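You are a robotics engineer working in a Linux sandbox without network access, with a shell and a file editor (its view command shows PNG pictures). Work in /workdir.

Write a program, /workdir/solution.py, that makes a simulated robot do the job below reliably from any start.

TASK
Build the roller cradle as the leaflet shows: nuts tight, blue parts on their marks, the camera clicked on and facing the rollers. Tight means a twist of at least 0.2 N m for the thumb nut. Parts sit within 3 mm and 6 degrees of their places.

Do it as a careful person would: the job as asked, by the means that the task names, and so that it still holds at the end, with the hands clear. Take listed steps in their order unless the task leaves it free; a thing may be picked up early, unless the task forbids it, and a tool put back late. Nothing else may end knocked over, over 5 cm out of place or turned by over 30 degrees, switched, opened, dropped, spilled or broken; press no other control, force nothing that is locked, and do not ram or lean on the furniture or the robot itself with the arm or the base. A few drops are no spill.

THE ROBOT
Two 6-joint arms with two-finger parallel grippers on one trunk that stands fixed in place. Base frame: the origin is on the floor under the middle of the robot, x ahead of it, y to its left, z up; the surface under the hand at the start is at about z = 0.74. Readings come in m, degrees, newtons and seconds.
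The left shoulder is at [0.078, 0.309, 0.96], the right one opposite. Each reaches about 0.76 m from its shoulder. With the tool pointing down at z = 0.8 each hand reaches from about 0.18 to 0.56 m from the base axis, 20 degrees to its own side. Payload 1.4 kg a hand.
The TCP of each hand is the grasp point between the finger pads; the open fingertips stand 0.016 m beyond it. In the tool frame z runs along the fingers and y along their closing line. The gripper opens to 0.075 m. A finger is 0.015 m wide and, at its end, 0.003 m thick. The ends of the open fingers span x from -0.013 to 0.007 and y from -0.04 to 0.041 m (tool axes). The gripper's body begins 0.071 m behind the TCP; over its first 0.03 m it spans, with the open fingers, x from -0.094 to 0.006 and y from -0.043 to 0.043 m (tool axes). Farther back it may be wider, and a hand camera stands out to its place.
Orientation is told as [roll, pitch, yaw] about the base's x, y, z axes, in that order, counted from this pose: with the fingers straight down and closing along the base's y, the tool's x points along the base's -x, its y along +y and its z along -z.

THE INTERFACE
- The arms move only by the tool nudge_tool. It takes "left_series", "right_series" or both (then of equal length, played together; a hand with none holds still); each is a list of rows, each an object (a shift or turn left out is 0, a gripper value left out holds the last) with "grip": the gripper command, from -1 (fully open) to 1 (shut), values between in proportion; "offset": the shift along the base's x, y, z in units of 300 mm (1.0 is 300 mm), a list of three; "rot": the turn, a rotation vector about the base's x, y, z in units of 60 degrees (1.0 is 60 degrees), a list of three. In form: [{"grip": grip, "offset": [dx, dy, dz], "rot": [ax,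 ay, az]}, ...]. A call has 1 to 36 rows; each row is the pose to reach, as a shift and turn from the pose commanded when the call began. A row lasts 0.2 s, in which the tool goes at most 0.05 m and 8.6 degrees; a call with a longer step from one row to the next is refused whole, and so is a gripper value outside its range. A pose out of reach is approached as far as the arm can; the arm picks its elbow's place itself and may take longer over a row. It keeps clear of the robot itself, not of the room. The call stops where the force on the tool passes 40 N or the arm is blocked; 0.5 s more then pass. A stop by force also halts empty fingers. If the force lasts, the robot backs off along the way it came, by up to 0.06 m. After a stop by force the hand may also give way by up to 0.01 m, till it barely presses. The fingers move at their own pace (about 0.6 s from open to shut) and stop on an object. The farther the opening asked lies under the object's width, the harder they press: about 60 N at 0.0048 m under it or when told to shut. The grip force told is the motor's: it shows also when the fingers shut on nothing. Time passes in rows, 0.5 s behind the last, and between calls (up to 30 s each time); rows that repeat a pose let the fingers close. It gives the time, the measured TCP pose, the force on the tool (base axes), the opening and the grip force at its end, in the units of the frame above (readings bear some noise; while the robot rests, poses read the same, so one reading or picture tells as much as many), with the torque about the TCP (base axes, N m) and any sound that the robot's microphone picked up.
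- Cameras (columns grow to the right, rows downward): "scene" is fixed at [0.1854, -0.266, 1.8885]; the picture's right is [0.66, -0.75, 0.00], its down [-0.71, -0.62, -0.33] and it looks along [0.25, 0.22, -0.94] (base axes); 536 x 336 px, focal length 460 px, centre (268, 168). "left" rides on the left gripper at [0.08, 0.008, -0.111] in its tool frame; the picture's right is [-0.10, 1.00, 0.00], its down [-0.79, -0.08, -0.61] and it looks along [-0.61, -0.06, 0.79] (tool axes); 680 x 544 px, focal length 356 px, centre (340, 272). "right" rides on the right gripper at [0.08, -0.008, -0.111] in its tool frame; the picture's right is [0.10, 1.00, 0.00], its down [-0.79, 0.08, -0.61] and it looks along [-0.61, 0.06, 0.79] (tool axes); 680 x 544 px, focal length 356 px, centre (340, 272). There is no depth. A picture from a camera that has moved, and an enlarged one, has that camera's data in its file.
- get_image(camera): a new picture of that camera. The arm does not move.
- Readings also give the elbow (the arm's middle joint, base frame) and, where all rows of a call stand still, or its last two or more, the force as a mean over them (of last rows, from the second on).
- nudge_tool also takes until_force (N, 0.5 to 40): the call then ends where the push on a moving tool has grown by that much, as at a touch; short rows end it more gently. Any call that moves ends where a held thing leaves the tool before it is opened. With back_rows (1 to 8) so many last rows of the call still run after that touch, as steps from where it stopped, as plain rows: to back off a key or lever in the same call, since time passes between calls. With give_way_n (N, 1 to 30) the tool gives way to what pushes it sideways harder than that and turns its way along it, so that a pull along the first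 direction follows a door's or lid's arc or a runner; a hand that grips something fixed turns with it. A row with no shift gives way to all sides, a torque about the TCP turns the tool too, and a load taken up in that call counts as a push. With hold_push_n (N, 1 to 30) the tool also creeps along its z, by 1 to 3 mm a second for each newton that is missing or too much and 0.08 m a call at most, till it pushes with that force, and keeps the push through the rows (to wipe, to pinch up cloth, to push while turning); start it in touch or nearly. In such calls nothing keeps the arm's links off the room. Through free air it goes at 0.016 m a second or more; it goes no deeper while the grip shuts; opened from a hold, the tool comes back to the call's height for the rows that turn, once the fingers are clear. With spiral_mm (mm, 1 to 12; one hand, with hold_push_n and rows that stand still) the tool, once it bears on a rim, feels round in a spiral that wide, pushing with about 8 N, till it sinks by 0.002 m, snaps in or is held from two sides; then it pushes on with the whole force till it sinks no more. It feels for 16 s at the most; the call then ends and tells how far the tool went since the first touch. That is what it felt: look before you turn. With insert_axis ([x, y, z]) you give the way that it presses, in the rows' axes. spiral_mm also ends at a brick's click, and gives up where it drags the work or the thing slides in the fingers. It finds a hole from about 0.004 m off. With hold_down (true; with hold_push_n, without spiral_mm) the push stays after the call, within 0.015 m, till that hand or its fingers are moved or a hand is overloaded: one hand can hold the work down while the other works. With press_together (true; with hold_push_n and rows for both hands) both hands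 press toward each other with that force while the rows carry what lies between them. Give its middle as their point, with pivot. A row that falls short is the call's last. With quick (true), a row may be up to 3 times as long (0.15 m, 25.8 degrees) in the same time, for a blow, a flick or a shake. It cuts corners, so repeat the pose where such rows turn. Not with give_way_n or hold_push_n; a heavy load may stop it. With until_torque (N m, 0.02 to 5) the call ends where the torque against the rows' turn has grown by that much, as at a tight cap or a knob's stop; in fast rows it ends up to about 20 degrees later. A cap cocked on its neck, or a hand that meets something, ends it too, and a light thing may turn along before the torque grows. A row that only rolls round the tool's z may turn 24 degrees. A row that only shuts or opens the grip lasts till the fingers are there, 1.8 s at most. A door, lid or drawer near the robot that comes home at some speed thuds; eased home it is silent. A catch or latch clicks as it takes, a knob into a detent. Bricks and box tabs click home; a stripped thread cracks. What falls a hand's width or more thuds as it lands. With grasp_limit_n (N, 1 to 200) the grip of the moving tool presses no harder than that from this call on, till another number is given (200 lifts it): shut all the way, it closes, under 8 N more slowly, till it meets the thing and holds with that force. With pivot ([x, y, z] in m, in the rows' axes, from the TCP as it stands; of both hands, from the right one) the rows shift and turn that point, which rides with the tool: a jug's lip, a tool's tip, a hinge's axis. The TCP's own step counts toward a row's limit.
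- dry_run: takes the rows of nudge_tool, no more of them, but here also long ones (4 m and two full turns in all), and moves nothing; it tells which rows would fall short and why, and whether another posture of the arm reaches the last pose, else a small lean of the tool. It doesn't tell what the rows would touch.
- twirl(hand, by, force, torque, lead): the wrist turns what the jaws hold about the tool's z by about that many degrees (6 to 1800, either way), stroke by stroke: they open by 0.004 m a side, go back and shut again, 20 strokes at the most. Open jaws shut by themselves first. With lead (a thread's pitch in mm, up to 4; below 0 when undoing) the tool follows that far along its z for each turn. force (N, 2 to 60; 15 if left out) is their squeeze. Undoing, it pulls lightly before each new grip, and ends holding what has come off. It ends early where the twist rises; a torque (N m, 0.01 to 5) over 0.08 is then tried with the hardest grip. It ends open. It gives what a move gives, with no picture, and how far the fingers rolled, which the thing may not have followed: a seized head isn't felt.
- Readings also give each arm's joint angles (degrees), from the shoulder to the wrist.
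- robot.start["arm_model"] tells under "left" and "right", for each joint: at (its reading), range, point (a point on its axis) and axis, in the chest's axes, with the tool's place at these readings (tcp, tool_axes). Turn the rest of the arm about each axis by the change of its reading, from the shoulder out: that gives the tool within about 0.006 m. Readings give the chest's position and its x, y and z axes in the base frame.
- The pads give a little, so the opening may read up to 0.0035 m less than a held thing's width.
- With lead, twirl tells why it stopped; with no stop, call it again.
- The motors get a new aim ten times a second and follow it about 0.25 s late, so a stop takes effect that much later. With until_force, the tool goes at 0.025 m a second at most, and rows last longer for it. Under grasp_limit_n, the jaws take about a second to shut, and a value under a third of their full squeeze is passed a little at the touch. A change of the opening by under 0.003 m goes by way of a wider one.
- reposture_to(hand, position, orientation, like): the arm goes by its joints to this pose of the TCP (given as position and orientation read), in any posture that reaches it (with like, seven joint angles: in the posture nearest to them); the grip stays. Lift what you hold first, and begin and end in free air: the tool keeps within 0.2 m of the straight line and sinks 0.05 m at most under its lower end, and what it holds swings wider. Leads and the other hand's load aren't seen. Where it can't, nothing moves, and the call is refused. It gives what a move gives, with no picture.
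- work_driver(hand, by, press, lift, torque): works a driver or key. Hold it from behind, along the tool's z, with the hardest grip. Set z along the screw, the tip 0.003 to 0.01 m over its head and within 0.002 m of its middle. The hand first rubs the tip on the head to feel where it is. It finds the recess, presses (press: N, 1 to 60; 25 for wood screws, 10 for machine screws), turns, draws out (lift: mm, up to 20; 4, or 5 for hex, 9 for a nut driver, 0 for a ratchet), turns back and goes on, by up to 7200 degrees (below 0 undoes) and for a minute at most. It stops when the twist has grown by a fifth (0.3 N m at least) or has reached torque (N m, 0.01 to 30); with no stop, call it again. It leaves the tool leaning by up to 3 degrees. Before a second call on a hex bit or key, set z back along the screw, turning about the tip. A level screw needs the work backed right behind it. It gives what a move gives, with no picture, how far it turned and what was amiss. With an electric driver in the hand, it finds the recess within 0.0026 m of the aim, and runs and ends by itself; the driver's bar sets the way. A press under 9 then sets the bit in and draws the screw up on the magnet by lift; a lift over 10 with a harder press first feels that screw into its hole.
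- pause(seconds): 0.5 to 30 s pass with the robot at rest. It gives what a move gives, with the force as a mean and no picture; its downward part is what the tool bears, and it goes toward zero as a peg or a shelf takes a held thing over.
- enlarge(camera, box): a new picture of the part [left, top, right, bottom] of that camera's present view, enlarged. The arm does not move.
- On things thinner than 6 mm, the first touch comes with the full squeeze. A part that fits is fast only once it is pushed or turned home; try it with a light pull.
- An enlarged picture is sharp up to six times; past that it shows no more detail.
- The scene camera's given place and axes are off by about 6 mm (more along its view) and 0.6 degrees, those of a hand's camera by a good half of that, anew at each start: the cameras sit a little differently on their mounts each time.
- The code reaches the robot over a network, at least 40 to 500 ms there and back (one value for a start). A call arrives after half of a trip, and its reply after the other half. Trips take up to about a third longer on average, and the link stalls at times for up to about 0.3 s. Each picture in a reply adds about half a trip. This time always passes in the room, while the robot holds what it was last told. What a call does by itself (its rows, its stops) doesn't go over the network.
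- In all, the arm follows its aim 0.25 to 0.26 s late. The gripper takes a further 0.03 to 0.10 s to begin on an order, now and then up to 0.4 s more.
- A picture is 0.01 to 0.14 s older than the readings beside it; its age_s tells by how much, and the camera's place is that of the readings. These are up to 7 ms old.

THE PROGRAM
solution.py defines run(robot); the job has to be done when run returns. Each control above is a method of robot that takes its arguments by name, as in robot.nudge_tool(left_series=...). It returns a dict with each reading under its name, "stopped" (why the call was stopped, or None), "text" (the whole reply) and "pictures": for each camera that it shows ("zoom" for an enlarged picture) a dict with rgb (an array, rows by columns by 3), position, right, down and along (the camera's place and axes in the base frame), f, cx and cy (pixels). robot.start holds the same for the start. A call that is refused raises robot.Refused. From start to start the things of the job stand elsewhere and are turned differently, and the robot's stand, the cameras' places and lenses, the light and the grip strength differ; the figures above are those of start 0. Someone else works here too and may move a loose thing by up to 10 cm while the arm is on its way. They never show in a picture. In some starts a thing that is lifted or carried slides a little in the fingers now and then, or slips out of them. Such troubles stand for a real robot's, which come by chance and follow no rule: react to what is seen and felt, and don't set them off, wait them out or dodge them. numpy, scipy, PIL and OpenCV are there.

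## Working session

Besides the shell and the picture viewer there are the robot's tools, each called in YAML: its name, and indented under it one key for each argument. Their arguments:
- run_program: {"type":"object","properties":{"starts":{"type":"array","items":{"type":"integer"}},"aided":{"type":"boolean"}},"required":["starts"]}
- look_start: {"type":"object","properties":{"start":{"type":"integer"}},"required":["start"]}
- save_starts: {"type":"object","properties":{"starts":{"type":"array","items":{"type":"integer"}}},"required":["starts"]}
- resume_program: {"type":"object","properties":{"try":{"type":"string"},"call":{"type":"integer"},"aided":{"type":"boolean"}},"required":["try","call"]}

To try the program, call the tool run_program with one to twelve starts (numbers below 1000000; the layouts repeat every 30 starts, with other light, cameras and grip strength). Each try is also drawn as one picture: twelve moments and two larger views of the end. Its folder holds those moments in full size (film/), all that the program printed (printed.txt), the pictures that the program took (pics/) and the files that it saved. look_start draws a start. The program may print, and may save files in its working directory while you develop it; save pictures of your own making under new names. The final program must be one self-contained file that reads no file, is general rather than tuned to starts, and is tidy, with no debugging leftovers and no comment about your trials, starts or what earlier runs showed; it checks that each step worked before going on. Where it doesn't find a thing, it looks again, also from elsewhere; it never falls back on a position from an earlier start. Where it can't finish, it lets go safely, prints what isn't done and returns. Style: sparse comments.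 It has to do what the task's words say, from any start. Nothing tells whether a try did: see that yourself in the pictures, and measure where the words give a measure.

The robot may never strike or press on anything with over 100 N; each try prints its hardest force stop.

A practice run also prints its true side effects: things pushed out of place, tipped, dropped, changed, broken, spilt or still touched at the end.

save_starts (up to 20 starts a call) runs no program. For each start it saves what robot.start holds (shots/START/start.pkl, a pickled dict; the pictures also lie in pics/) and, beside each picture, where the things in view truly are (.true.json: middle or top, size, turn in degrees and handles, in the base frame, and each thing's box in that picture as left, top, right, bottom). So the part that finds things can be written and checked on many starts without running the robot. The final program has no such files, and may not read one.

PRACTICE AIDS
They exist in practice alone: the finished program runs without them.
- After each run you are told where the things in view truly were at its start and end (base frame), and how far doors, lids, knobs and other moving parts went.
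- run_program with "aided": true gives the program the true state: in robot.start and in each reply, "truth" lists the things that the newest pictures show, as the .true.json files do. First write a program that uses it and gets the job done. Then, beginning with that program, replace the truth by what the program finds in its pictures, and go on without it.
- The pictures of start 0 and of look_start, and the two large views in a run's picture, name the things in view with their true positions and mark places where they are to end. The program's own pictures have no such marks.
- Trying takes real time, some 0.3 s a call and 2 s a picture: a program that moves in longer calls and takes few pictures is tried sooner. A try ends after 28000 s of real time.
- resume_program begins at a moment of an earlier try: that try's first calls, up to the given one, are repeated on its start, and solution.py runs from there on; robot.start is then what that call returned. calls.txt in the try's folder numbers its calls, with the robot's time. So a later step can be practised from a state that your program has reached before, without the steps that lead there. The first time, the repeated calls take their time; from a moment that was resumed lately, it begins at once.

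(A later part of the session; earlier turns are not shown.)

```bash
cd /workdir && cat src/j_arm.py src/k_plan.py
```

```text
# ---------------------------------------------------------------- moving a soft arm

STIFFNESS = np.array([80, 80, 80, 10, 10, 10])
FRICTION = np.array([0.2, 0.65, 0.6, 0.33, 0.4, 0.45]) * DEG
PACE = np.array([2.5, 3, 5, 5.5, 5.5, 22]) * DEG
LOOKOUT = np.array([35, -15, 95, 80, 0, 0]) * DEG
JOINT_SETS = np.array(list(itertools.product((0, 1), repeat=6))[1:])


class Trouble(Exception):
    """A step did not go as planned."""


def orientation_of(T):
    R = T[:3, :3] @ DOWN
    return [math.degrees(a) for a in (math.atan2(R[2, 1], R[2, 2]), -math.asin(R[2, 0]), math.atan2(R[1, 0], R[0, 0]))]


def row_length(A, B):
    return (np.linalg.norm(difference(A, B).reshape(2, 3), axis=1) / (0.047, 8.1 * DEG)).max()


class Arm:
    def __init__(self, robot, side):
        self.robot, self.side, self.sign = robot, side, 1 if side == 'left' else -1
        self.home = np.array([75 * self.sign, -8, 100, 80, 0, 30 * self.sign]) * DEG
        self.q = self.read(robot.start)
        self.aim, self.play_side, self.opening = self.q, np.zeros(6), OPEN
        self.first_view = View(robot.start['pictures'][side])
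        self.cal = Calibration(side, inv(forward(side, self.q)[0]) @ self.first_view.T)
        self.kicks = np.array([FRICTION, FRICTION]) * 1.1
        self.held, self.hold, self.width, self.clicked = None, None, 0, False
        self.anchor()

    def read(self, reply):
        """Takes in the readings and gives the joint angles that agree best with them."""
        side, s = self.side, self.sign
        self.gap = reply[side + '_finger_gap']
        a, (roll, pitch, yaw) = reply[side + '_joint angles'], np.array(reply[side + '_orientation']) * DEG
        q = np.array([-s * a[0], a[1], a[3], a[4], s * (a[5] - 90), -s * a[6]]) * DEG
        T = pose(reply[side + '_position'], rot(EZ * yaw) @ rot(EY * pitch) @ rot(EX * roll) @ DOWN)
        J = jacobian(side, q) / UNITS[:, None]
        return q + np.linalg.solve(J.T @ J + np.eye(6) * 2 / DEG ** 2, J.T @ (difference(T, forward(side, q)[0]) / UNITS))

    def note(self, reply):
        q = self.read(reply)
        self.play_side = np.clip(self.play_side + (q - self.q) / (0.2 * DEG), -1, 1)
        self.cal.forget(1 - 0.97 * math.exp(-norm(q - self.q) / (40 * DEG)))
        self.q, self.clicked = q, self.clicked or 'snap' in reply['text'] or 'click' in reply['text']

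    def anchor(self):
        """Makes the commanded pose the present one, so that it is known again."""
        T = forward(self.side, self.q)[0]
        self.aim = self.q
        try:
            self.note(self.robot.reposture_to(hand=self.side, position=T[:3, 3].tolist(), orientation=orientation_of(T)))
        except self.robot.Refused:
            pass

    @property
    def state(self):
        return self.q, self.play_side, self.aim - self.q

    @property
    def tool(self):
        return self.cal.tool(*self.state)

    @property
    def parked(self):
        return np.abs(self.q - self.home).max() < 3 * DEG

    @property
    def carried(self):
        return self.tool @ self.hold

    @property
    def holding(self):
        return self.gap > max(self.width - 6 * MM, 2 * MM)

    @property
    def grasps(self):
        return inv(self.hold)[None], np.array([self.width]), np.zeros(1)

    def bodies(self):
        return arm_bodies(self.side, self.q + self.cal.x[Calibration.ZERO], self.gap)

    def send(self, aims, opening=None, **options):
        """Commands the joint angles row by row; gives the reason if the robot stopped short."""
        self.opening = self.opening if opening is None else float(np.clip(opening, 0, OPEN))
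        path, todo = [(self.aim, forward(self.side, self.aim)[0])], [np.clip(q, *LIMITS.T) for q in aims][::-1]
        while todo:
            T = forward(self.side, todo[-1])[0]
            excess = row_length(T, path[-1][1]) / (3 if options.get('quick') else 1)
            if excess > 1:
                todo.append(path[-1][0] + (todo[-1] - path[-1][0]) / math.ceil(excess * 1.05))
            else:
                path.append((todo.pop(), T))
        for k in range(1, len(path), 36):
            steps = [difference(T, path[k - 1][1]) for _, T in path[k:k + 36]]
            rows = [{'offset': (d[:3] / 0.3).tolist(), 'rot': (d[3:] / (60 * DEG)).tolist(), 'grip': 1 - 2 * self.opening / OPEN}
                    for d in steps]
            reply = self.robot.nudge_tool(**{self.side + '_series': rows}, **options)
            self.note(reply)
            self.aim = path[k + len(rows) - 1][0]
            stopped = reply['stopped'] or 'out of reach' * ('out of reach' in reply['text'])
            if stopped:
                self.aim = self.q
                if 'now the measured one' not in reply['text']:
                    self.anchor()
                return stopped

    def move(self, aims, opening=None, **options):
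        stopped = self.send(aims, opening, **options)
        if stopped:
            raise Trouble(stopped)

    def grip(self, opening, **options):
        self.send([self.aim], opening, **options)

    def pushing(self, q, force, point=PAD, torque=(0, 0, 0)):
        """The aim at which the arm, standing at q, presses with this force through a point of the tool's frame."""
        J = lever(forward(self.side, q)[0][:3, :3] @ point) @ jacobian(self.side, q)
        return q + J.T @ np.append(force, torque) / STIFFNESS

    def twist(self, point):
        """The clockwise torque that the motors put on an upright axis through the point."""
        J = lever(point - self.tool[:3, 3]) @ jacobian(self.side, self.q)
        return -np.linalg.solve(J.T, STIFFNESS * (self.aim - self.q))[5]

    def resting(self, q):
        return self.pushing(q, EZ * self.held.kind.weight, apply(self.hold, self.held.shape.centre)) if self.held else q

    def led(self, path):
        """Aims that lead the joints along the path against their friction."""
        steps = np.diff([self.q] + list(path), axis=0)
        return [self.resting(q) + FRICTION * np.clip(d * len(path) / (0.4 * DEG), -1, 1) for q, d in zip(path, steps)]

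    def eased(self, a, b):
        """Rows from one set of joint angles to another that begin and end slowly."""
        poses = [forward(self.side, q)[0] for q in np.linspace(a, b, 7)]
        rows = np.arange(int(6.3 * max(row_length(*pair) for pair in zip(poses, poses[1:]))) + 3) + 0.5
        speeds = np.minimum(np.minimum(rows, rows[::-1]), 2)
        return a + np.outer(np.cumsum(speeds) / speeds.sum(), b - a)

    def glide(self, path, opening=None):
        aims = self.led(path)
        self.move(aims + [aims[-1], self.resting(path[-1])], opening)

    def joints(self, T):
        if self.cal.room(T)[1] < 0:
            raise Trouble('a place is out of reach')
        return self.cal.joints(T)

    def line(self, T, step=12, start=None):
        start = self.tool if start is None else start
        way = difference(T, start)
        n = int(np.abs(way / UNITS * (1, 1, 1, 2, 2, 2)).max() / step) + 1
        return [self.joints(moved(start, way * (k + 1) / n)) for k in range(n)]

    def above(self, T, height):
        """Joint angles with the tool that far over T; the shoulder lifts it where a straight lift is out of reach."""
        straight = next((h for h in np.linspace(height, 0, 9) if self.cal.room(shifted(T, EZ * h))[0][2] > 28 * DEG
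                         and self.cal.room(shifted(T, EZ * h))[1] > 2 * DEG), 0)
        q = self.joints(shifted(T, EZ * straight))
        q[1] -= (height - straight) / norm((T[:3, 3] - ARM_BASE[self.side])[:2])
        return q

    def rise(self, height, opening=None, step=12):
        T, n = self.tool, int(height / (step * MM)) + 1
        self.glide([self.above(T, height * (k + 1) / n) for k in range(n)], opening)

    def miss(self, T, point, allowed):
        """The error at a point of the tool's frame and how the joints change it, in units of what is allowed."""
        tool = self.tool
        scale = lever(tool[:3, :3] @ point) / (np.array(allowed) * UNITS)[:, None]
        return scale @ difference(T, tool), scale @ jacobian(self.side, self.q)

    def settle(self, T, allowed=(0.8, 0.8, 1, 1, 1, 1), point=PAD, tries=8):
        """Taps single joints over their friction till the tool is within so many mm and degrees of T."""
        for k in range(tries):
            miss, J = self.miss(T, point, allowed)
            if np.abs(miss).max() < 1 + 0.1 * k:
                return True
            if k == 4 and np.abs(miss).max() > 3:
                self.anchor()
            Js = J * JOINT_SETS[:, None]
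            steps = np.linalg.solve(Js.transpose(0, 2, 1) @ Js + np.eye(6) / (3 * DEG) ** 2, (miss @ Js)[..., None])[..., 0]
            step = steps[np.argmin(((steps @ J.T - miss) ** 2).sum(1) + ((Js * 0.025 * DEG) ** 2).sum((1, 2)))]
            if np.abs(step).max() > 0.9 * DEG:
                self.glide([self.q + step])
                continue
            before, which = self.q, ((step > 0).astype(int), range(6))
            rest = self.resting(before + step)
            self.move([rest + np.sign(step) * self.kicks[which] + 0.5 * step, rest])
            self.kicks[which] += 0.7 * np.clip(np.sign(step) * (before + step - self.q), -0.15 * DEG, 0.2 * DEG)
            self.kicks = np.clip(self.kicks, 0.4 * FRICTION, 2.2 * FRICTION)
        return np.abs(self.miss(T, point, allowed)[0]).max() < 2

    def picture(self, point=None, zoom=1):
        if zoom > 1:
            view = copy.copy(self.first_view)
            view.T = self.tool @ self.cal.mount
            size = np.array(view.rgb.shape[1::-1])
            corner = np.clip(view.project(point) - size / zoom / 2, 0, size - size / zoom).astype(int)
            box = corner.tolist() + (corner + size / zoom).astype(int).tolist()
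            view = View(self.robot.enlarge(camera=self.side, box=box)['pictures']['zoom'])
        else:
            view = View(self.robot.get_image(camera=self.side)['pictures'][self.side])
        view.T = self.tool @ self.cal.mount
        return view


# ---------------------------------------------------------------- planning grasps and ways

# room beside each open finger, further margin (mm), cost
ROOMINESS = [(3.5, 0, 2.5), (5, 2, 0.8), (8, 5, 0)]
REGRASP = 3.5


def lean_of(T):
    return np.arctan2(-T[..., 2, 0], -T[..., 2, 2])


def strain(arm, poses):
    """The cost of holding the tool at these poses; infinite if out of reach or against the robot's deck."""
    q, room = arm.cal.room(poses)
    cost = 2 * ramp(room, 12 * DEG, 3 * DEG) + 3 * ramp(q[:, 2], 52 * DEG, 20 * DEG) + 2 * ramp(np.abs(q[:, 4]), 45 * DEG, 80 * DEG)
    ok = (room > 3 * DEG) & (q[:, 2] > 20 * DEG) & (q[:, 2] < 160 * DEG) & (np.abs(q[:, 0]) < 95 * DEG)
    near = ok & (poses[:, 0, 3] < 0.42)
    hand = hand_points(arm.side, q[near], HAND_CORNERS)
    ok[near] = ~((DECK.distance(hand) < 0.01) | (np.linalg.norm((hand - ARM_BASE[arm.side])[..., :2], axis=-1) < 0.07)).any(1)
    cost[near] += 5 * (DECK.distance(hand_points(arm.side, q[near], LINE_OF_SIGHT)) < 0.015).any(1)
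    return np.where(ok, cost, np.inf)


class Stance:
    """A thing at one pose, and what each of its grasps costs there for each arm.

    twist: the fingers come at it askew and turn it as they shut; sweep: through so many twins it is to be turned on.
    """

    def __init__(self, arms, kind, T, relief, lift=0.0, twist=0, sweep=0, grasps=None):
        self.kind, self.T = kind, T
        self.grasps, self.widths, costs = grasps or kind.grasps
        self.poses = poses = (T @ kind.twins)[:, None] @ self.grasps
        if twist:
            pads = poses[..., :3, :3] @ TIP
            poses[..., :3, :3] = rot(EZ * twist) @ poses[..., :3, :3]
            poses[..., :3, 3] += pads - poses[..., :3, :3] @ TIP
            costs = costs + np.where(self.widths < 26 * MM, abs(twist) / (5 * DEG), np.inf)
        twin, grasp = np.nonzero((np.abs(poses[..., 2, 1]) < 0.26) & (np.abs(lean_of(poses) - 8 * DEG) < 66 * DEG))
        poses = poses[twin, grasp]
        cost = (np.array([np.maximum(strain(arm, poses), strain(arm, pose(EZ * lift) @ poses) if lift else 0) for arm in arms])
                + ((lean_of(poses) - 15 * DEG) / (35 * DEG)) ** 2 + 8 * np.abs(poses[:, 2, 1]) + costs[grasp] / 2)
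        tightness, opening = np.full(len(poses), np.inf), np.zeros(len(poses))
        own, centred = kind.relief(T)
        for width in np.unique(self.widths):
            i = np.flatnonzero((self.widths[grasp] == width) & np.isfinite(cost).any(0))
            width = (width + 0.04 * abs(math.sin(twist))) / math.cos(twist)
            i = i[own.spares(centred @ poses[i], HAND_POINTS, 5)]
            for spare, extra, penalty in ROOMINESS:
                gap = min(width + 2 * spare * MM, OPEN)
                i = i[relief.admits(poses[i], gap, extra) & relief.spares(poses[i], finger_points(width), 1, 1.5 + 0.4 * extra)]
                passing = i[own.spares(centred @ poses[i], finger_points(max(gap - extra * MM, width + 7 * MM)), 1)]
                tightness[passing], opening[passing] = penalty, gap
        self.table = np.full((len(arms),) + self.poses.shape[:2], np.inf)
        self.table[:, twin, grasp] = cost + tightness
        self.table = np.max([np.roll(self.table, k, 1) for k in range(sweep + 1)], axis=0)
        self.openings = np.zeros(self.poses.shape[:2])
        self.openings[twin, grasp] = opening
        self.costs = self.table.min(1)

    def chosen(self, a, g):
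        """The thing's pose as this arm's grasp takes it, the tool's pose and the opening of the fingers."""
        twin = self.table[a, :, g].argmin()
        return self.T @ self.kind.twins[twin], self.poses[twin, g], self.openings[twin, g]


class Carry:
    """One taking up and setting down."""

    def __init__(self, arms, source, target):
        total = source.costs + target.costs
        a, g = np.unravel_index(total.argmin(), total.shape)
        self.arm, self.cost, self.end = arms[a], total[a, g], target.T
        self.grasp, self.width = source.grasps[g], source.widths[g]
        self.start, tool, self.opening = source.chosen(a, g)
        self.approach = inv(self.start) @ tool


def free_spots(world, relief, count=9):
    free = world.table & (relief.under(GRID, 4) < TABLE_Z + MM) & cv2.morphologyEx(world.bare, cv2.MORPH_CLOSE, np.ones((21, 21)))
    room = cv2.distanceTransform(free, cv2.DIST_L2, 5) * CELL
    merit = np.minimum(room, 0.075) - 0.03 * np.abs(GRID[..., 1]) - 0.1 * np.abs(GRID[..., 0] - 0.38)
    merit[(room < 0.04) | (GRID[..., 0] > 0.56) | (np.abs(GRID[..., 1]) > 0.52) | (cv2.erode(world.table, np.ones((45, 45))) == 0)] = -1
    spots = []
    while len(spots) < count and merit.max() > 0:
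        spots.append(GRID[np.unravel_index(merit.argmax(), merit.shape)])
        merit[np.linalg.norm(GRID - spots[-1], axis=-1) < 0.09] = -1
    return spots


def stopovers(world, arms, kind, relief, rests, grasps=None):
    """Stances on free places of the table."""
    stances = []
    for spot, rest in itertools.product(free_spots(world, relief), rests):
        for yaw in np.arange(0, 360 / kind.repeats(rest) - 1, 30) * DEG:
            T = standing(*spot, yaw) @ rest
            skin = apply(T, kind.shape.skin[0])
            if relief.under(skin, 12).max() < TABLE_Z + MM and world.table[cell_of(skin)].all():
                stances.append(Stance(arms, kind, T, relief, 0.02, grasps=grasps))
    return stances


def source_stance(arms, thing, relief):
    stances = [Stance(arms, thing.kind, thing.T, relief)]
    if stances[0].costs.min() > 4 and thing.kind not in (ROLLER, NUT):
        stances += [Stance(arms, thing.kind, thing.T, relief, twist=a * DEG) for a in (-36, -24, -12, 12, 24, 36)]
    return min(stances, key=lambda s: s.costs.min())


def target_stance(arms, place, goal, relief, grasps=None):
    stance = Stance(arms, place.kind, goal, relief, place.entries[0] + 0.008, sweep=5 * (place.kind is NUT), grasps=grasps)
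    stance.costs *= 3 if place.kind is NUT else 1.5
    return stance


def plan_carry(world, arms, thing, place=None, goal=None):
    """The next carry on the cheapest way to the place; with no place, one that takes the thing out of the way."""
    kind, relief = thing.kind, Relief(world.bodies(thing))
    source = source_stance(arms, thing, relief)
    rests = kind.rests[:1] if (thing.T @ kind.twins)[:, 2, 2].max() > 0.9 else kind.rests
    if place is None:
        stops = stopovers(world, arms, kind, Relief(world.bodies()), rests)
        carries = [Carry(arms, source, stop) for stop in stops if norm(stop.T[:3, 3] - thing.centre) > 0.12]
        return min((c for c in carries if np.isfinite(c.cost)), key=lambda c: c.cost, default=None)
    target = target_stance(arms, place, goal, relief)
    best = Carry(arms, source, target)
    regrasp = REGRASP * (3 if kind is ROLLER else 1)
    stops = stopovers(world, arms, kind, relief, rests) if best.cost > source.costs.min() + target.costs.min() + regrasp else []
    if stops:
        costs, onward = np.array([s.costs for s in stops]), target.costs
        for _ in range(3):
            remaining = (costs + onward).min((1, 2)) + regrasp
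            onward = np.minimum(onward, (costs + remaining[:, None, None]).min(0))
        if kind is NUT and thing.T[2, 2] < -0.9:
            # The hand can't lay it quite flat from its head; it settles as the fingers open.
            stops = [Stance(arms, kind, turned(s.T, np.cross(EZ, s.T[:3, 2]) * 20 * DEG, apply(s.T, EZ * 0.05)), relief, 0.02) for s in stops]
        totals = np.array([(s.costs + source.costs).min() for s in stops]) + remaining
        if totals.min() < best.cost:
            best = Carry(arms, source, stops[totals.argmin()])
    return best if np.isfinite(best.cost) else None


def plan_strokes(arms, relief, seat):
    """The arm and grasp that turn a knob farthest, where a stroke begins, and how far it goes."""
    plans = []
    for arm, lean in itertools.product(arms, range(-10, 60, 5)):
        R = rot(EY * -lean * DEG) @ DOWN
        x, _, z = (FINGERTIP @ R.T).T
        low = x[z < z.min() + 4 * MM]
        grasp = pose((-(low.min() + low.max()) / 2, 0, 43 * MM - z.min()), R)
        starts = np.array([standing(*seat[:3, 3], heading(ARM_BASE[arm.side] - seat[:3, 3]) + a * DEG) for a in range(0, 360, 5)])
        poses = starts @ grasp
        ok = (np.maximum(strain(arm, poses), strain(arm, pose(EZ * 0.012) @ poses)) < 1.2) & relief.admits(poses, 0.04, 3)
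        for a, b in np.flatnonzero(np.diff(np.pad(ok, 1))).reshape(-1, 2):
            plans.append((min(b - a, 43) * 10 - 2 * abs(lean) - 30 * arm.parked, arm, grasp, starts[b - 1], (b - a - 1) * 5 * DEG))
    if max((p[-1] for p in plans), default=0) < 30 * DEG:
        raise Trouble('there is no room to turn the thumb nut')
    return max(plans, key=lambda p: p[0])[1:]


def plan_way(arm, relief, goal, opening):
    """Joint angles of a way to the goal that keeps the hand and its load off everything."""
    load = apply(arm.hold, np.vstack([arm.held.shape.skin[0], arm.held.shape.corners])) if arm.held else np.array([PAD])
    outline = np.vstack([load, HAND_POINTS, finger_points(arm.gap)])
    ends = np.array([apply(arm.cal.tool(q), load[::9]) for q in (arm.q, goal)])

    @cache
    def clear(a, b):
        n = int(np.abs(np.subtract(b, a) * (1, 1, 1, 0.5, 0.5, 0.3)).max() / (1.5 * DEG)) + 2
        poses = np.array([arm.cal.tool(q) for q in np.linspace(a, b, n)])
        away = np.array([np.linalg.norm(apply(T, load[::9]) - ends, axis=2).max(1).min() for T in poses])
        for near, far, extra in ((0.01, 0.04, 0), (0.04, 0.09, 5), (0.09, 9, 17)):
            some = poses[(away > near) & (away <= far)]
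            if (any(DECK.distance(apply(inv(arm.cal.base) @ T, outline)).min() < (3 + extra) * MM for T in some)
                    or not all(relief.admits(some, gap, extra).all() for gap in {arm.gap, opening or arm.gap})
                    or arm.held and not relief.spares(some, load, 3 + extra).all()):
                return False
        return True

    def lifted(q, k):
        up = q - np.array([0, 9, 0, 0, 0, 0]) * k * DEG
        folded = up + np.array([0, -6, 9, 0, 0, 0]) * k * DEG * ramp(q[2], 110 * DEG, 60 * DEG)
        return [np.clip(v, *(LIMITS.T * 0.97)) for v in (q + (up - q) / max(k, 1), folded)][max(2 - k, 0):]

    asides = [moved(arm.tool, np.array([x, 0, 0, 0, 0, a * DEG])) for x in (0.035, 0.01) for a in (0, -15, 15, -28, 28)]
    starts = [[arm.q]] + [[arm.q, arm.cal.joints(T)] for T in asides if arm.cal.room(T)[1] > 2 * DEG]
    for start, i, k in sorted(itertools.product(starts, range(5), range(5)), key=lambda c: 4 * len(c[0]) + c[1] + c[2]):
        way = start + lifted(start[-1], i) + lifted(goal, k)[::-1] + [goal]
        if all(clear(tuple(a), tuple(b)) for a, b in zip(way, way[1:])):
            return way
    raise Trouble('no free way for the hand')


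def plan_view(arm, relief, point, distance, roll=0):
    """Joint angles from which the hand's camera looks steeply down on the point, clear of the fingers."""
    sight = arm.cal.mount[:3, 3] + distance * rot(EY * -21 * DEG)[:, 2]
    out = heading(point - ARM_BASE[arm.side])
    turns = [rot(EZ * out) @ rot(EY * -tip * DEG) @ rot(EZ * yaw * DEG) @ rot(EY * back * DEG) @ DOWN
             for tip in range(0, 61, 6) for yaw in range(-100, 101, 20) for back in (0, 15)]
    poses = np.array([pose(point - R @ sight, R) for R in turns])
    cost = (strain(arm, poses) + 5 * (poses[:, 2, :3] @ unit(sight - arm.cal.mount[:3, 3]))
            + np.abs(arm.cal.room(poses)[0][:, 5] - roll * DEG) / (40 * DEG))
    cost[~relief.admits(poses, OPEN, 17)] = np.inf
    return arm.cal.joints(poses[cost.argmin()]) if np.isfinite(cost.min()) else None
```

```bash
cd /workdir && cat src/a_geo.py src/b_kin.py src/g_things.py src/i_body.py
```

```text
"""Builds the roller cradle: finds the parts by their shapes, plans the grasps and seats each part by sight and touch."""
import copy
import itertools
import math
from functools import cache, cached_property

import cv2
import numpy as np
from scipy.spatial import ConvexHull

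MM = 0.001
DEG = math.pi / 180
TABLE_Z = 0.74
EX, EY, EZ = np.eye(3)


# ---------------------------------------------------------------- poses and pictures

def norm(v):
    return float(np.linalg.norm(v))


def unit(v):
    return v / np.maximum(np.linalg.norm(v, axis=-1, keepdims=True), 1e-12)


def wrap(a):
    return (a + math.pi) % (2 * math.pi) - math.pi


def rot(v):
    return cv2.Rodrigues(np.array(v, float))[0]


def rotvec(R):
    v = np.array([R[2, 1] - R[1, 2], R[0, 2] - R[2, 0], R[1, 0] - R[0, 1]]) / 2
    s, c = norm(v), (R[0, 0] + R[1, 1] + R[2, 2] - 1) / 2
    if c < -0.99:
        return cv2.Rodrigues(np.array(R[:3, :3]))[0].ravel()
    return v * (math.atan2(s, c) / s) if s > 1e-12 else v


def pose(p=(0, 0, 0), R=None):
    T = np.eye(4)
    T[:3, 3] = p
    if R is not None:
        T[:3, :3] = R
    return T


def inv(T):
    return pose(-T[:3, 3] @ T[:3, :3], T[:3, :3].T)


def apply(T, points):
    return np.asarray(points) @ T[:3, :3].T + T[:3, 3]


def shifted(T, d):
    return pose(T[:3, 3] + d, T[:3, :3])


def turned(T, v, about=None):
    about = T[:3, 3] if about is None else about
    R = rot(v)
    return pose(about + R @ (T[:3, 3] - about), R @ T[:3, :3])


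def difference(A, B):
    """Shift and rotation vector that take pose B to pose A."""
    return np.concatenate([A[:3, 3] - B[:3, 3], rotvec(A[:3, :3] @ B[:3, :3].T)])


def moved(T, d):
    return pose(T[:3, 3] + d[:3], rot(d[3:]) @ T[:3, :3])


def standing(x, y, z, yaw):
    return pose((x, y, z), rot(EZ * yaw))


def heading(v):
    return math.atan2(v[1], v[0])


def ramp(x, zero, one):
    return np.clip((x - zero) / (one - zero), 0, 1)


class View:
    """A picture with the pose T of its camera (right, down, along)."""

    def __init__(self, picture):
        u, _, vt = np.linalg.svd(np.array([picture['right'], picture['down'], picture['along']], float).T)
        self.T = pose(picture['position'], u @ vt)
        self.f = float(picture['f'])
        self.c = np.array([picture['cx'], picture['cy']], float) - 0.5
        self.rgb = np.asarray(picture['rgb'])

    def project(self, points):
        p = (np.asarray(points) - self.T[:3, 3]) @ self.T[:3, :3]
        return p[..., :2] / np.maximum(p[..., 2:], 1e-3) * self.f + self.c

    def rays(self, pixels):
        d = (np.asarray(pixels, float) - self.c) / self.f
        return d @ self.T[:3, :2].T + self.T[:3, 2]

    def at_height(self, pixels, z):
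        d = self.rays(pixels)
        return self.T[:3, 3] + d * ((z - self.T[2, 3]) / np.minimum(d[..., 2:], -1e-3))

    def shows(self, points, border=0):
        uv = self.project(points)
        return ((uv >= border) & (uv < np.array(self.rgb.shape[1::-1]) - border)).all(-1)

    @cached_property
    def tones(self):
        level = max(float(np.percentile(self.rgb[::8, ::8], 80)), 1)
        return cv2.GaussianBlur(np.sqrt(self.rgb.astype(np.float32) / level + 0.03), (0, 0), 0.7)

    @cached_property
    def colours(self):
        """How much each pixel looks like each material, judged against the table's wood."""
        r, g, b = np.log(cv2.GaussianBlur(self.rgb, (0, 0), 0.8).astype(np.float32) + 6).transpose(2, 0, 1)
        wood = (r - g > 0.08) & (r - g < 0.58) & (g - b > 0.4)
        r0, g0, b0 = [float(np.median(c[wood][::7])) for c in (r, g, b)] if wood.mean() > 0.01 else (5.1, 4.8, 4.1)
        grey, light = 1 - (r - b) / (r0 - b0), np.exp(r - r0)
        red, blue = ramp(r - g - r0 + g0, 0.25, 0.42), ramp(grey, 1.15, 1.4)
        black = ramp(light - 0.3 * ramp(grey, 0.2, 0.7), 0.36, 0.24) * (1 - blue) * (1 - red)
        plain = (1 - blue) * (1 - red) * (1 - black)
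        pale = plain * ramp(grey, 0.09, 0.17) * ramp(grey, 0.45, 0.35) * ramp(light, 0.7, 0.9)
        wood = plain * ramp(np.abs(grey), 0.2, 0.1) * ramp(np.abs(r - g - r0 + g0), 0.12, 0.06)
        return np.dstack([wood, pale, black, plain * ramp(grey, 0.2, 0.5), blue, red])

    def cut(self, point, reach, size):
        """A square view of `size` pixels that reaches so far to each side of the point."""
        half = int(min(reach * self.f / max((point - self.T[:3, 3]) @ self.T[:3, 2], 0.05), 700)) + 2
        corner = np.round(self.project(point)).astype(int) - half
        columns, rows = (np.clip(c + np.arange(2 * half), 0, n - 1) for c, n in zip(corner, self.rgb.shape[1::-1]))
        part = copy.copy(self)
        for name in ('rgb', 'tones', 'colours'):
            layers = getattr(self, name)[rows][:, columns]
            setattr(part, name, np.dstack([cv2.resize(layers[..., k:k + 3], (size, size), interpolation=cv2.INTER_AREA)
                                           for k in range(0, layers.shape[2], 3)]))
        part.f, part.c = self.f * size / (2 * half), (self.c - corner + 0.5) * size / (2 * half) - 0.5
        return part


# ---------------------------------------------------------------- the arms' kinematics

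ARM_BASE = {'left': np.array([0.06, 0.3, 0.96]), 'right': np.array([0.06, -0.3, 0.96])}
SHOULDER, UPPER, FORE, FORE_BEND, WRIST = 0.02, 0.264, 0.25224, 13.765 * DEG, 0.074
TCP_OFFSET = np.array([0.044, 0, 0.1663])
# swing, shoulder, elbow, wrist pitch, wrist yaw, roll
LIMITS = np.array([[-140, 140], [-88, 118], [15, 175], [-88, 88], [-88, 88], [-118, 118]]) * DEG


def forward(side, q):
    """Tool pose and the places of shoulder, elbow and the two wrist joints."""
    out = np.array([math.cos(q[0]), math.sin(q[0]), 0])
    across = np.array([-out[1], out[0], 0])

    def link(a):
        return math.sin(a) * out + math.cos(a) * EZ

    pitch = q[1] + q[2] + q[3]
    joints = np.cumsum([ARM_BASE[side] + SHOULDER * out, UPPER * link(q[1]),
                        FORE * link(q[1] + q[2] - FORE_BEND), WRIST * link(pitch)], axis=0)
    z = math.cos(q[4]) * link(pitch) + math.sin(q[4]) * across
    y0 = math.cos(q[4]) * across - math.sin(q[4]) * link(pitch)
    x0 = link(pitch + math.pi / 2)
    c, s = math.cos(q[5]), math.sin(q[5])
    R = np.array([c * x0 + s * y0, c * y0 - s * x0, z]).T
    return pose(joints[3] + R @ TCP_OFFSET, R), joints


def hand_points(side, q, points):
    """Where points of the tool's frame lie for many sets of joint angles."""
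    def turn(a, b, angle):
        return a * np.cos(angle) - b * np.sin(angle), a * np.sin(angle) + b * np.cos(angle)

    q, (x, y, z) = q.T[..., None], (points + TCP_OFFSET).T
    x, y = turn(x, y, q[5])
    z, y = turn(z, y, q[4])
    for length, angle in ((WRIST, q[3] + FORE_BEND), (FORE, q[2] - FORE_BEND), (UPPER, q[1])):
        z, x = turn(z + length, x, angle)
    return np.stack([*turn(x + SHOULDER, y, q[0]), z], -1) + ARM_BASE[side]


def inverse(side, T):
    """Joint angles for tool poses (..., 4, 4) and their least distance from a limit, negative if out of reach."""
    x, z = T[..., :3, 0], T[..., :3, 2]
    w = T[..., :3, 3] - T[..., :3, :3] @ TCP_OFFSET - ARM_BASE[side]
    swing = np.arctan2(w[..., 1], w[..., 0])
    c, s = np.cos(swing), np.sin(swing)
    pitch = (np.arctan2(z[..., 0] * c + z[..., 1] * s, z[..., 2]) + 1) % (2 * math.pi) - 1
    yaw = np.arcsin(np.clip(z[..., 1] * c - z[..., 0] * s, -1, 1))
    x_out, x_across = x[..., 0] * c + x[..., 1] * s, x[..., 1] * c - x[..., 0] * s
    sp, cp = np.sin(pitch), np.cos(pitch)
    roll = np.arctan2(np.cos(yaw) * x_across - np.sin(yaw) * (x_out * sp + x[..., 2] * cp), x_out * cp - x[..., 2] * sp)
    r, h = np.hypot(w[..., 0], w[..., 1]) - SHOULDER - WRIST * sp, w[..., 2] - WRIST * cp
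    stretch = (r * r + h * h - UPPER ** 2 - FORE ** 2) / (2 * UPPER * FORE)
    bend = np.arccos(np.clip(stretch, -1, 1))
    shoulder = np.arctan2(r, h) - np.arctan2(FORE * np.sin(bend), UPPER + FORE * np.cos(bend))
    q = np.stack([swing, shoulder, bend + FORE_BEND, pitch - shoulder - bend - FORE_BEND, yaw, roll], -1)
    room = np.minimum(q - LIMITS[:, 0], LIMITS[:, 1] - q).min(-1)
    return q, room - np.maximum(stretch - 1, 0)


# ---------------------------------------------------------------- the kinds of things and the leaflet's plan

PAD, TIP = np.array([-2, 0, 8]) * MM, np.array([2, 0, 11.5]) * MM
OPEN = 75 * MM
THREAD, LEAD = 7.2 * MM, 1.25 * MM / (2 * math.pi)
LIGHT_GRIP, WIDE_GRIP = 24.2 * MM, 39 * MM
TIGHT = 0.45  # N m at the motors; their friction takes about 0.1 of it
DOWN = np.diag([-1.0, 1, -1])


class Kind:
    """pinches: (middle of the pads, closing axis, width, cost); the shape repeats `turns` times about z, `rolls` about x."""

    def __init__(self, name, shape, count=1, turns=1, rolls=1, pinches=()):
        self.name, self.shape, self.count, self.pinches = name, shape, count, pinches
        self.colour = shape.solids[0].colour
        self.twins = np.array([turned(standing(0, 0, 0, 2 * math.pi * i / turns), EX * 2 * math.pi * k / rolls, shape.centre)
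                               for i in range(turns) for k in range(rolls)])
        self.weight = sum(s.hull.volume * (20e3 if s.colour == METAL else 10e3) for s in shape.solids)
        self.looks, self.reliefs = {}, {}

    @cached_property
    def rests(self):
        """Poses in which it lies still on a level floor, the upright one first."""
        solids, corners, hull = self.shape.solids, self.shape.corners, self.shape.outer.hull
        middle = np.average([s.centre for s in solids], 0, [s.hull.volume for s in solids])
        found = []
        for down in [-EZ] + list(hull.equations[:, :3]) * bool(self.pinches):
            axis = np.cross(down, -EZ)
            R = rot((unit(axis) if norm(axis) > 1e-6 else EX) * math.acos(np.clip(-down[2], -1, 1)))
            tipped = unit(circle(-EZ, 2, 0.1)) @ R
            steady = ((corners - middle) @ tipped.T).max(0).min() > ((corners - middle) @ down).max() - 0.02 * MM
            if not found or steady and all((self.twins[:, :3, :3] @ down @ -T[2, :3]).max() < 0.93 for T in found):
                found.append(pose(np.append(-(R @ self.shape.centre)[:2], (corners @ down).max()), R))
        return found

    @cached_property
    def grasps(self):
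        """Tool poses in the thing's frame, with their widths and costs."""
        found = []
        for middle, axis, width, cost in self.pinches:
            round_about = len(self.twins) > 4 and norm(self.twins[1][:3, :3] @ axis - axis) < 1e-6
            for y, pad in itertools.product((axis, -axis), (PAD, TIP)):
                z = -EZ if abs(y[2]) < 0.5 else EX
                for lean in range(-40, 61, 10) if round_about else [*range(-180, 180, 5), -58, -53, 53, 58]:
                    R = rot(y * -lean * DEG) @ np.array([np.cross(y, z), y, z]).T
                    found.append((pose(np.array(middle) * MM - R @ pad, R), width * MM, cost + 1.5 * (pad is TIP)))
        found = [g for g in found if self.shape.distance(apply(g[0], finger_points(g[1]))).min() > -0.4 * MM]
        return [np.array(c) for c in zip(*found)]

    def repeats(self, rest):
        return (self.twins[:, :3, :3] @ rest[2, :3] @ rest[2, :3] > 0.999).sum()

    def relief(self, T):
        """The thing's own relief as it lies, and the transform from the base frame into that relief."""
        level = T[:3, 0] if abs(T[2, 0]) < 0.7 else T[:3, 1]
        centred = inv(standing(T[0, 3], T[1, 3], T[2, 3] - 1, heading(level)))
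        key = tuple(np.round(T[2, :3] * 30))
        if key not in self.reliefs:
            self.reliefs[key] = Relief([(self.shape, centred @ T)])
        return self.reliefs[key], centred

    def nearest_twin(self, T, like):
        twins = T @ self.twins
        return twins[np.argmax((twins[:, :3, :3] * like[:3, :3]).sum((1, 2)))]

    def look(self, way):
        """Edges and skin that are seen from about this direction of the thing's frame."""
        key = tuple(np.round(unit(way) * 5).astype(int))
        if key not in self.looks:
            shape, eye = self.shape, self.shape.centre + unit(way) * 8 * self.shape.radius
            i, outline = shape.facing(np.eye(4), eye)
            weight = shape.length[i] * np.where(outline | (shape.kind[i] == Shape.HOLE), 1, 0.3)
            i = i[np.searchsorted(np.cumsum(weight), (np.arange(140) + 0.5) / 140 * weight.sum())]
            i = i[~shape.hides(np.eye(4), eye, shape.points[i] + unit(shape.n1[i] + shape.n2[i]) * 0.1 * MM)]
            self.looks[key] = (shape.points[i], shape.tangents[i], *shape.skin_in_sight(np.eye(4), eye))
        return self.looks[key]


def cloud(solids, step):
    return np.vstack([np.vstack([s.corners, s.skin(step * MM)[0]]) for s in solids])


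FINGERTIP = cloud(FINGERS[1].solids[:1], 4)


def finger_points(gap, points=FINGERTIP):
    return np.vstack([(points + EY * gap / 2) * (1, s, 1) for s in (-1, 1)])


PLATE = Kind('plate', plate_shape(), turns=2)
LEAFLET = Kind('leaflet', leaflet_shape())
BOARD = Kind('board', board_shape(), turns=4)
RACK = Kind('rack', rack_shape(), turns=2)
SLOTS = [pose((0, y * MM, 30.3 * MM)) for y in (-75, -25, 25, 75)]
FULL_RACK = Kind('rack', Shape(RACK.shape.solids + [lathe(T[:3, 3] / MM, 0, [(-7, 18), (7, 18)], RED) for T in SLOTS], step=4), turns=2)
BRACKET = Kind('bracket', bracket_shape(), 4, pinches=[
    ((0, -17.95, 27), EY, 4.1, 0), ((0, -17.95, 24), EX, 50, 0.6), ((0, -17.95, 33), EX, 50, 2),
    ((-19, -17.95, 34), EY, 4.1, 4), ((19, -17.95, 34), EY, 4.1, 4)])
NUT = Kind('thumb nut', nut_shape(), 4, 24, pinches=[((0, 0, 46), EY, 26.2, 0), ((0, 0, 24), EY, 13.9, 2)])
RAIL = Kind('rail', rail_shape(), 1, 2, 4, [((x, 0, 12), EY, 20, (x / 30) ** 2) for x in range(-60, 61, 20)])
SADDLE = Kind('saddle', saddle_shape(), 2, 2, pinches=[
    ((0, 0, 38), EX, 25, 0), ((0, 0, 11), EY, 36, 2), ((0, 28, 40), EX, 25, 4), ((10.5, 0, 42), EY, 70, 5)])
ROLLER = Kind('roller', roller_shape(), 4, 2, 24, [((0, 0, 17.5), EX, 15, 0.3), ((0, 0, 3), EY, 36, 0)])
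STOP = Kind('end stop', stop_shape(), pinches=[
    ((-5, 0, 78), EY, 35.7, 0), ((-2.7, 0, 83), EX, 18.2, 0), ((-5, 0, 50), EY, 35.7, 0.5), ((-5, 0, 45), EX, 13.6, 1)])
POST = Kind('camera post', post_shape(), 1, 2, pinches=[
    ((0, 0, z), axis, 17.8, (72 - z) / 50) for axis in (EX, EY) for z in (72, 48)])
CAMERA = Kind('camera', camera_shape(), pinches=[((0, 0, 16), EY, 43.5, 0), ((4.5, 0, 16), EX, 34.7, 0.6)])
PARTS = [RAIL, SADDLE, STOP, POST, ROLLER, CAMERA, NUT, BRACKET]


class Thing:
    """doubt: how far (mm) it may be from T; level: it lies plainly on its floor; built: it is in its place."""

    def __init__(self, kind, T, doubt=7.0, score=1.0):
        self.kind, self.shape, self.T, self.doubt, self.score = kind, kind.shape, T, doubt, score
        self.level, self.built = True, False

    @property
    def centre(self):
        return apply(self.T, self.shape.centre)

    @property
    def body(self):
        return self.shape, self.T


class Place:
    """Where a part belongs (mm, degrees) on its base, and how far above that its holes or slots begin to engage."""

    def __init__(self, kind, x, y, z, yaw, entries, base=None):
        self.kind, self.base, self.thing, self.tried = kind, base, None, False
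        self.local, self.entries = standing(x * MM, y * MM, z * MM, yaw * DEG), np.array(entries) * MM

    def mark(self, plate):
        return (self.base.mark(plate) if self.base else plate.T) @ self.local

    def goal(self, plate):
        """The place on its base as that truly stands."""
        base = self.base
        return base.kind.nearest_twin(base.thing.T, base.mark(plate)) @ self.local if base and base.thing else self.mark(plate)

    def holds(self, thing, plate):
        """Blue parts may still be slid along the rail, and nuts turned down."""
        offset = (inv(self.kind.nearest_twin(self.goal(plate), thing.T)) @ thing.T)[:3, 3]
        return norm(offset * (self.kind.colour != BLUE, 1, 0.25 if self.kind is NUT else 1)) < 2.8 * MM

    def fill(self, thing):
        thing.built, thing.level, thing.doubt, self.thing = True, True, 0.7, thing


def leaflet_steps():
    corners = [(a, b) for b in (1, -1) for a in (-1, 1)]
    saddles = [Place(SADDLE, x, 0, 0.5, 0, [19.5]) for x in (-42, 42)]
    post = Place(POST, 138, 0, 0.5, 0, [19.5])
    return [[Place(BRACKET, a * 95, b * 30.4, 0, 90 - 90 * b, [17, 9]) for a, b in corners],
            [Place(NUT, a * 108, b * 36.4, 4.1, 0, [13]) for a, b in corners],
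            [Place(RAIL, 0, 0, 0, 0, [40, 13])],
            saddles,
            [Place(ROLLER, 0, b * 23.1, 48.4, 0, [23.4, 8], saddle) for saddle in saddles for b in (1, -1)],
            [Place(STOP, -138, 0, 0.5, 0, [19.5]), post],
            [Place(CAMERA, 0, 0, 88, 180, [8], post)]]


# ---------------------------------------------------------------- the robot's body

HAND = Shape(PALM.solids + [lathe((-44, 0, 0), 2, [(-205, 30), (-110, 30)], BLACK, 8),
                            box((68, 101), (-23, 23), (-137, -105), BLACK), box((-16, 68), (-10, 10), (-128, -117), BLACK)], step=50)
LINK = Shape([lathe((0, 0, 0), 2, [(-45, 50), (300, 50)], BLACK, 8)], step=100)
KNUCKLE = Shape([box((-100, 45), (-50, 50), (-120, 35), BLACK)], step=100)
DECK = Shape([box((-100, 162), (-450, 450), (800, 860), BLACK)], step=500)


def finger_bodies(T, gap):
    return [(FINGERS[s], T @ pose(EY * s * gap / 2)) for s in (-1, 1)]


def arm_bodies(side, q, gap):
    T, joints = forward(side, q)
    pitches = q[1], q[1] + q[2] - FORE_BEND, q[1:4].sum()
    links = [pose(p, rot(EZ * q[0]) @ rot(EY * a)) for p, a in zip(joints[[0, 1, 3]], pitches)]
    return list(zip((LINK, LINK, KNUCKLE), links)) + [(HAND, T)] + finger_bodies(T, gap)


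class Relief:
    """The heights of things, seen from above."""

    def __init__(self, bodies):
        corners = np.vstack([apply(T, shape.corners) for shape, T in bodies] + [GRID[150, 320]] * (not bodies))[:, :2]
        self.low = corners.min(0) - 0.09
        self.heights = np.full(((corners.max(0) + 0.09 - self.low) / MM // 4 * 4).astype(int), TABLE_Z, np.float32)
        self.grown = {}
        for shape, T in bodies:
            for solid in shape.solids:
                self.add(solid, T)

    def add(self, solid, T):
        corners = (apply(T, solid.corners)[:, :2] - self.low) / MM
        (i, j), (k, m) = corners.min(0).astype(int), corners.max(0).astype(int) + 1
        normals = solid.planes[:, :3] @ T[:3, :3].T
        xy = (np.moveaxis(np.mgrid[i:k, j:m], 0, -1) + 0.5) * MM + self.low
        offsets = xy @ normals[:, :2].T + solid.planes[:, 3] - normals @ T[:3, 3]
        up = normals[:, 2] > 0.05
        top = (-offsets[..., up] / normals[up, 2]).min(-1)
        inside = (offsets + top[..., None] * normals[:, 2]).max(-1) < 0.2 * MM
        self.heights[i:k, j:m] = np.maximum(self.heights[i:k, j:m], np.where(inside, top, 0))

    def under(self, points, margin):
        """The greatest height within `margin` mm of each point."""
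        step = 1 if margin < 4 else 2 if margin < 14 else 4
        if margin not in self.grown:
            coarse = cv2.dilate(self.heights, np.ones((step, step)), anchor=(0, 0))[::step, ::step]
            disc = cv2.getStructuringElement(cv2.MORPH_ELLIPSE, (2 * int(margin / step) + 1,) * 2)
            self.grown[margin] = cv2.dilate(coarse, disc)
        grown = self.grown[margin]
        index = ((points[..., :2] - self.low) / (step * MM)).astype(int)
        return grown[index[..., 0].clip(0, grown.shape[0] - 1), index[..., 1].clip(0, grown.shape[1] - 1)]

    def spares(self, poses, points, margin, headroom=None):
        placed = points @ poses[:, :3, :3].transpose(0, 2, 1) + poses[:, None, :3, 3]
        return (placed[..., 2] - self.under(placed, margin)).min(1) > (margin if headroom is None else headroom) * MM

    def admits(self, poses, gap, extra=0):
        """For which tool poses the hand keeps off everything, with `extra` mm to spare."""
        ok = np.ones(len(poses), bool)
        for points, margin, headroom in ((finger_points(gap), 1 + extra, 1.5 + max(extra - 5, 0)), (HAND_POINTS, 7 + extra, None),
                                         (finger_points(gap, FINGER_ROOT), 3 + extra, None), (WRIST_POINTS, 48 + extra, None)):
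            ok[ok] = self.spares(poses[ok], points, margin, headroom)
        return ok


FINGER_ROOT = cloud(FINGERS[1].solids[1:], 11)
HAND_CORNERS = np.vstack([s.corners for s in HAND.solids[:3]])
HAND_POINTS = cloud(HAND.solids, 18)
WRIST_POINTS = np.array([(-44, 0, -170), (-44, 0, -240)]) * MM
LINE_OF_SIGHT = np.linspace((80, 0, -111), (10, 0, 8), 8) * MM
```

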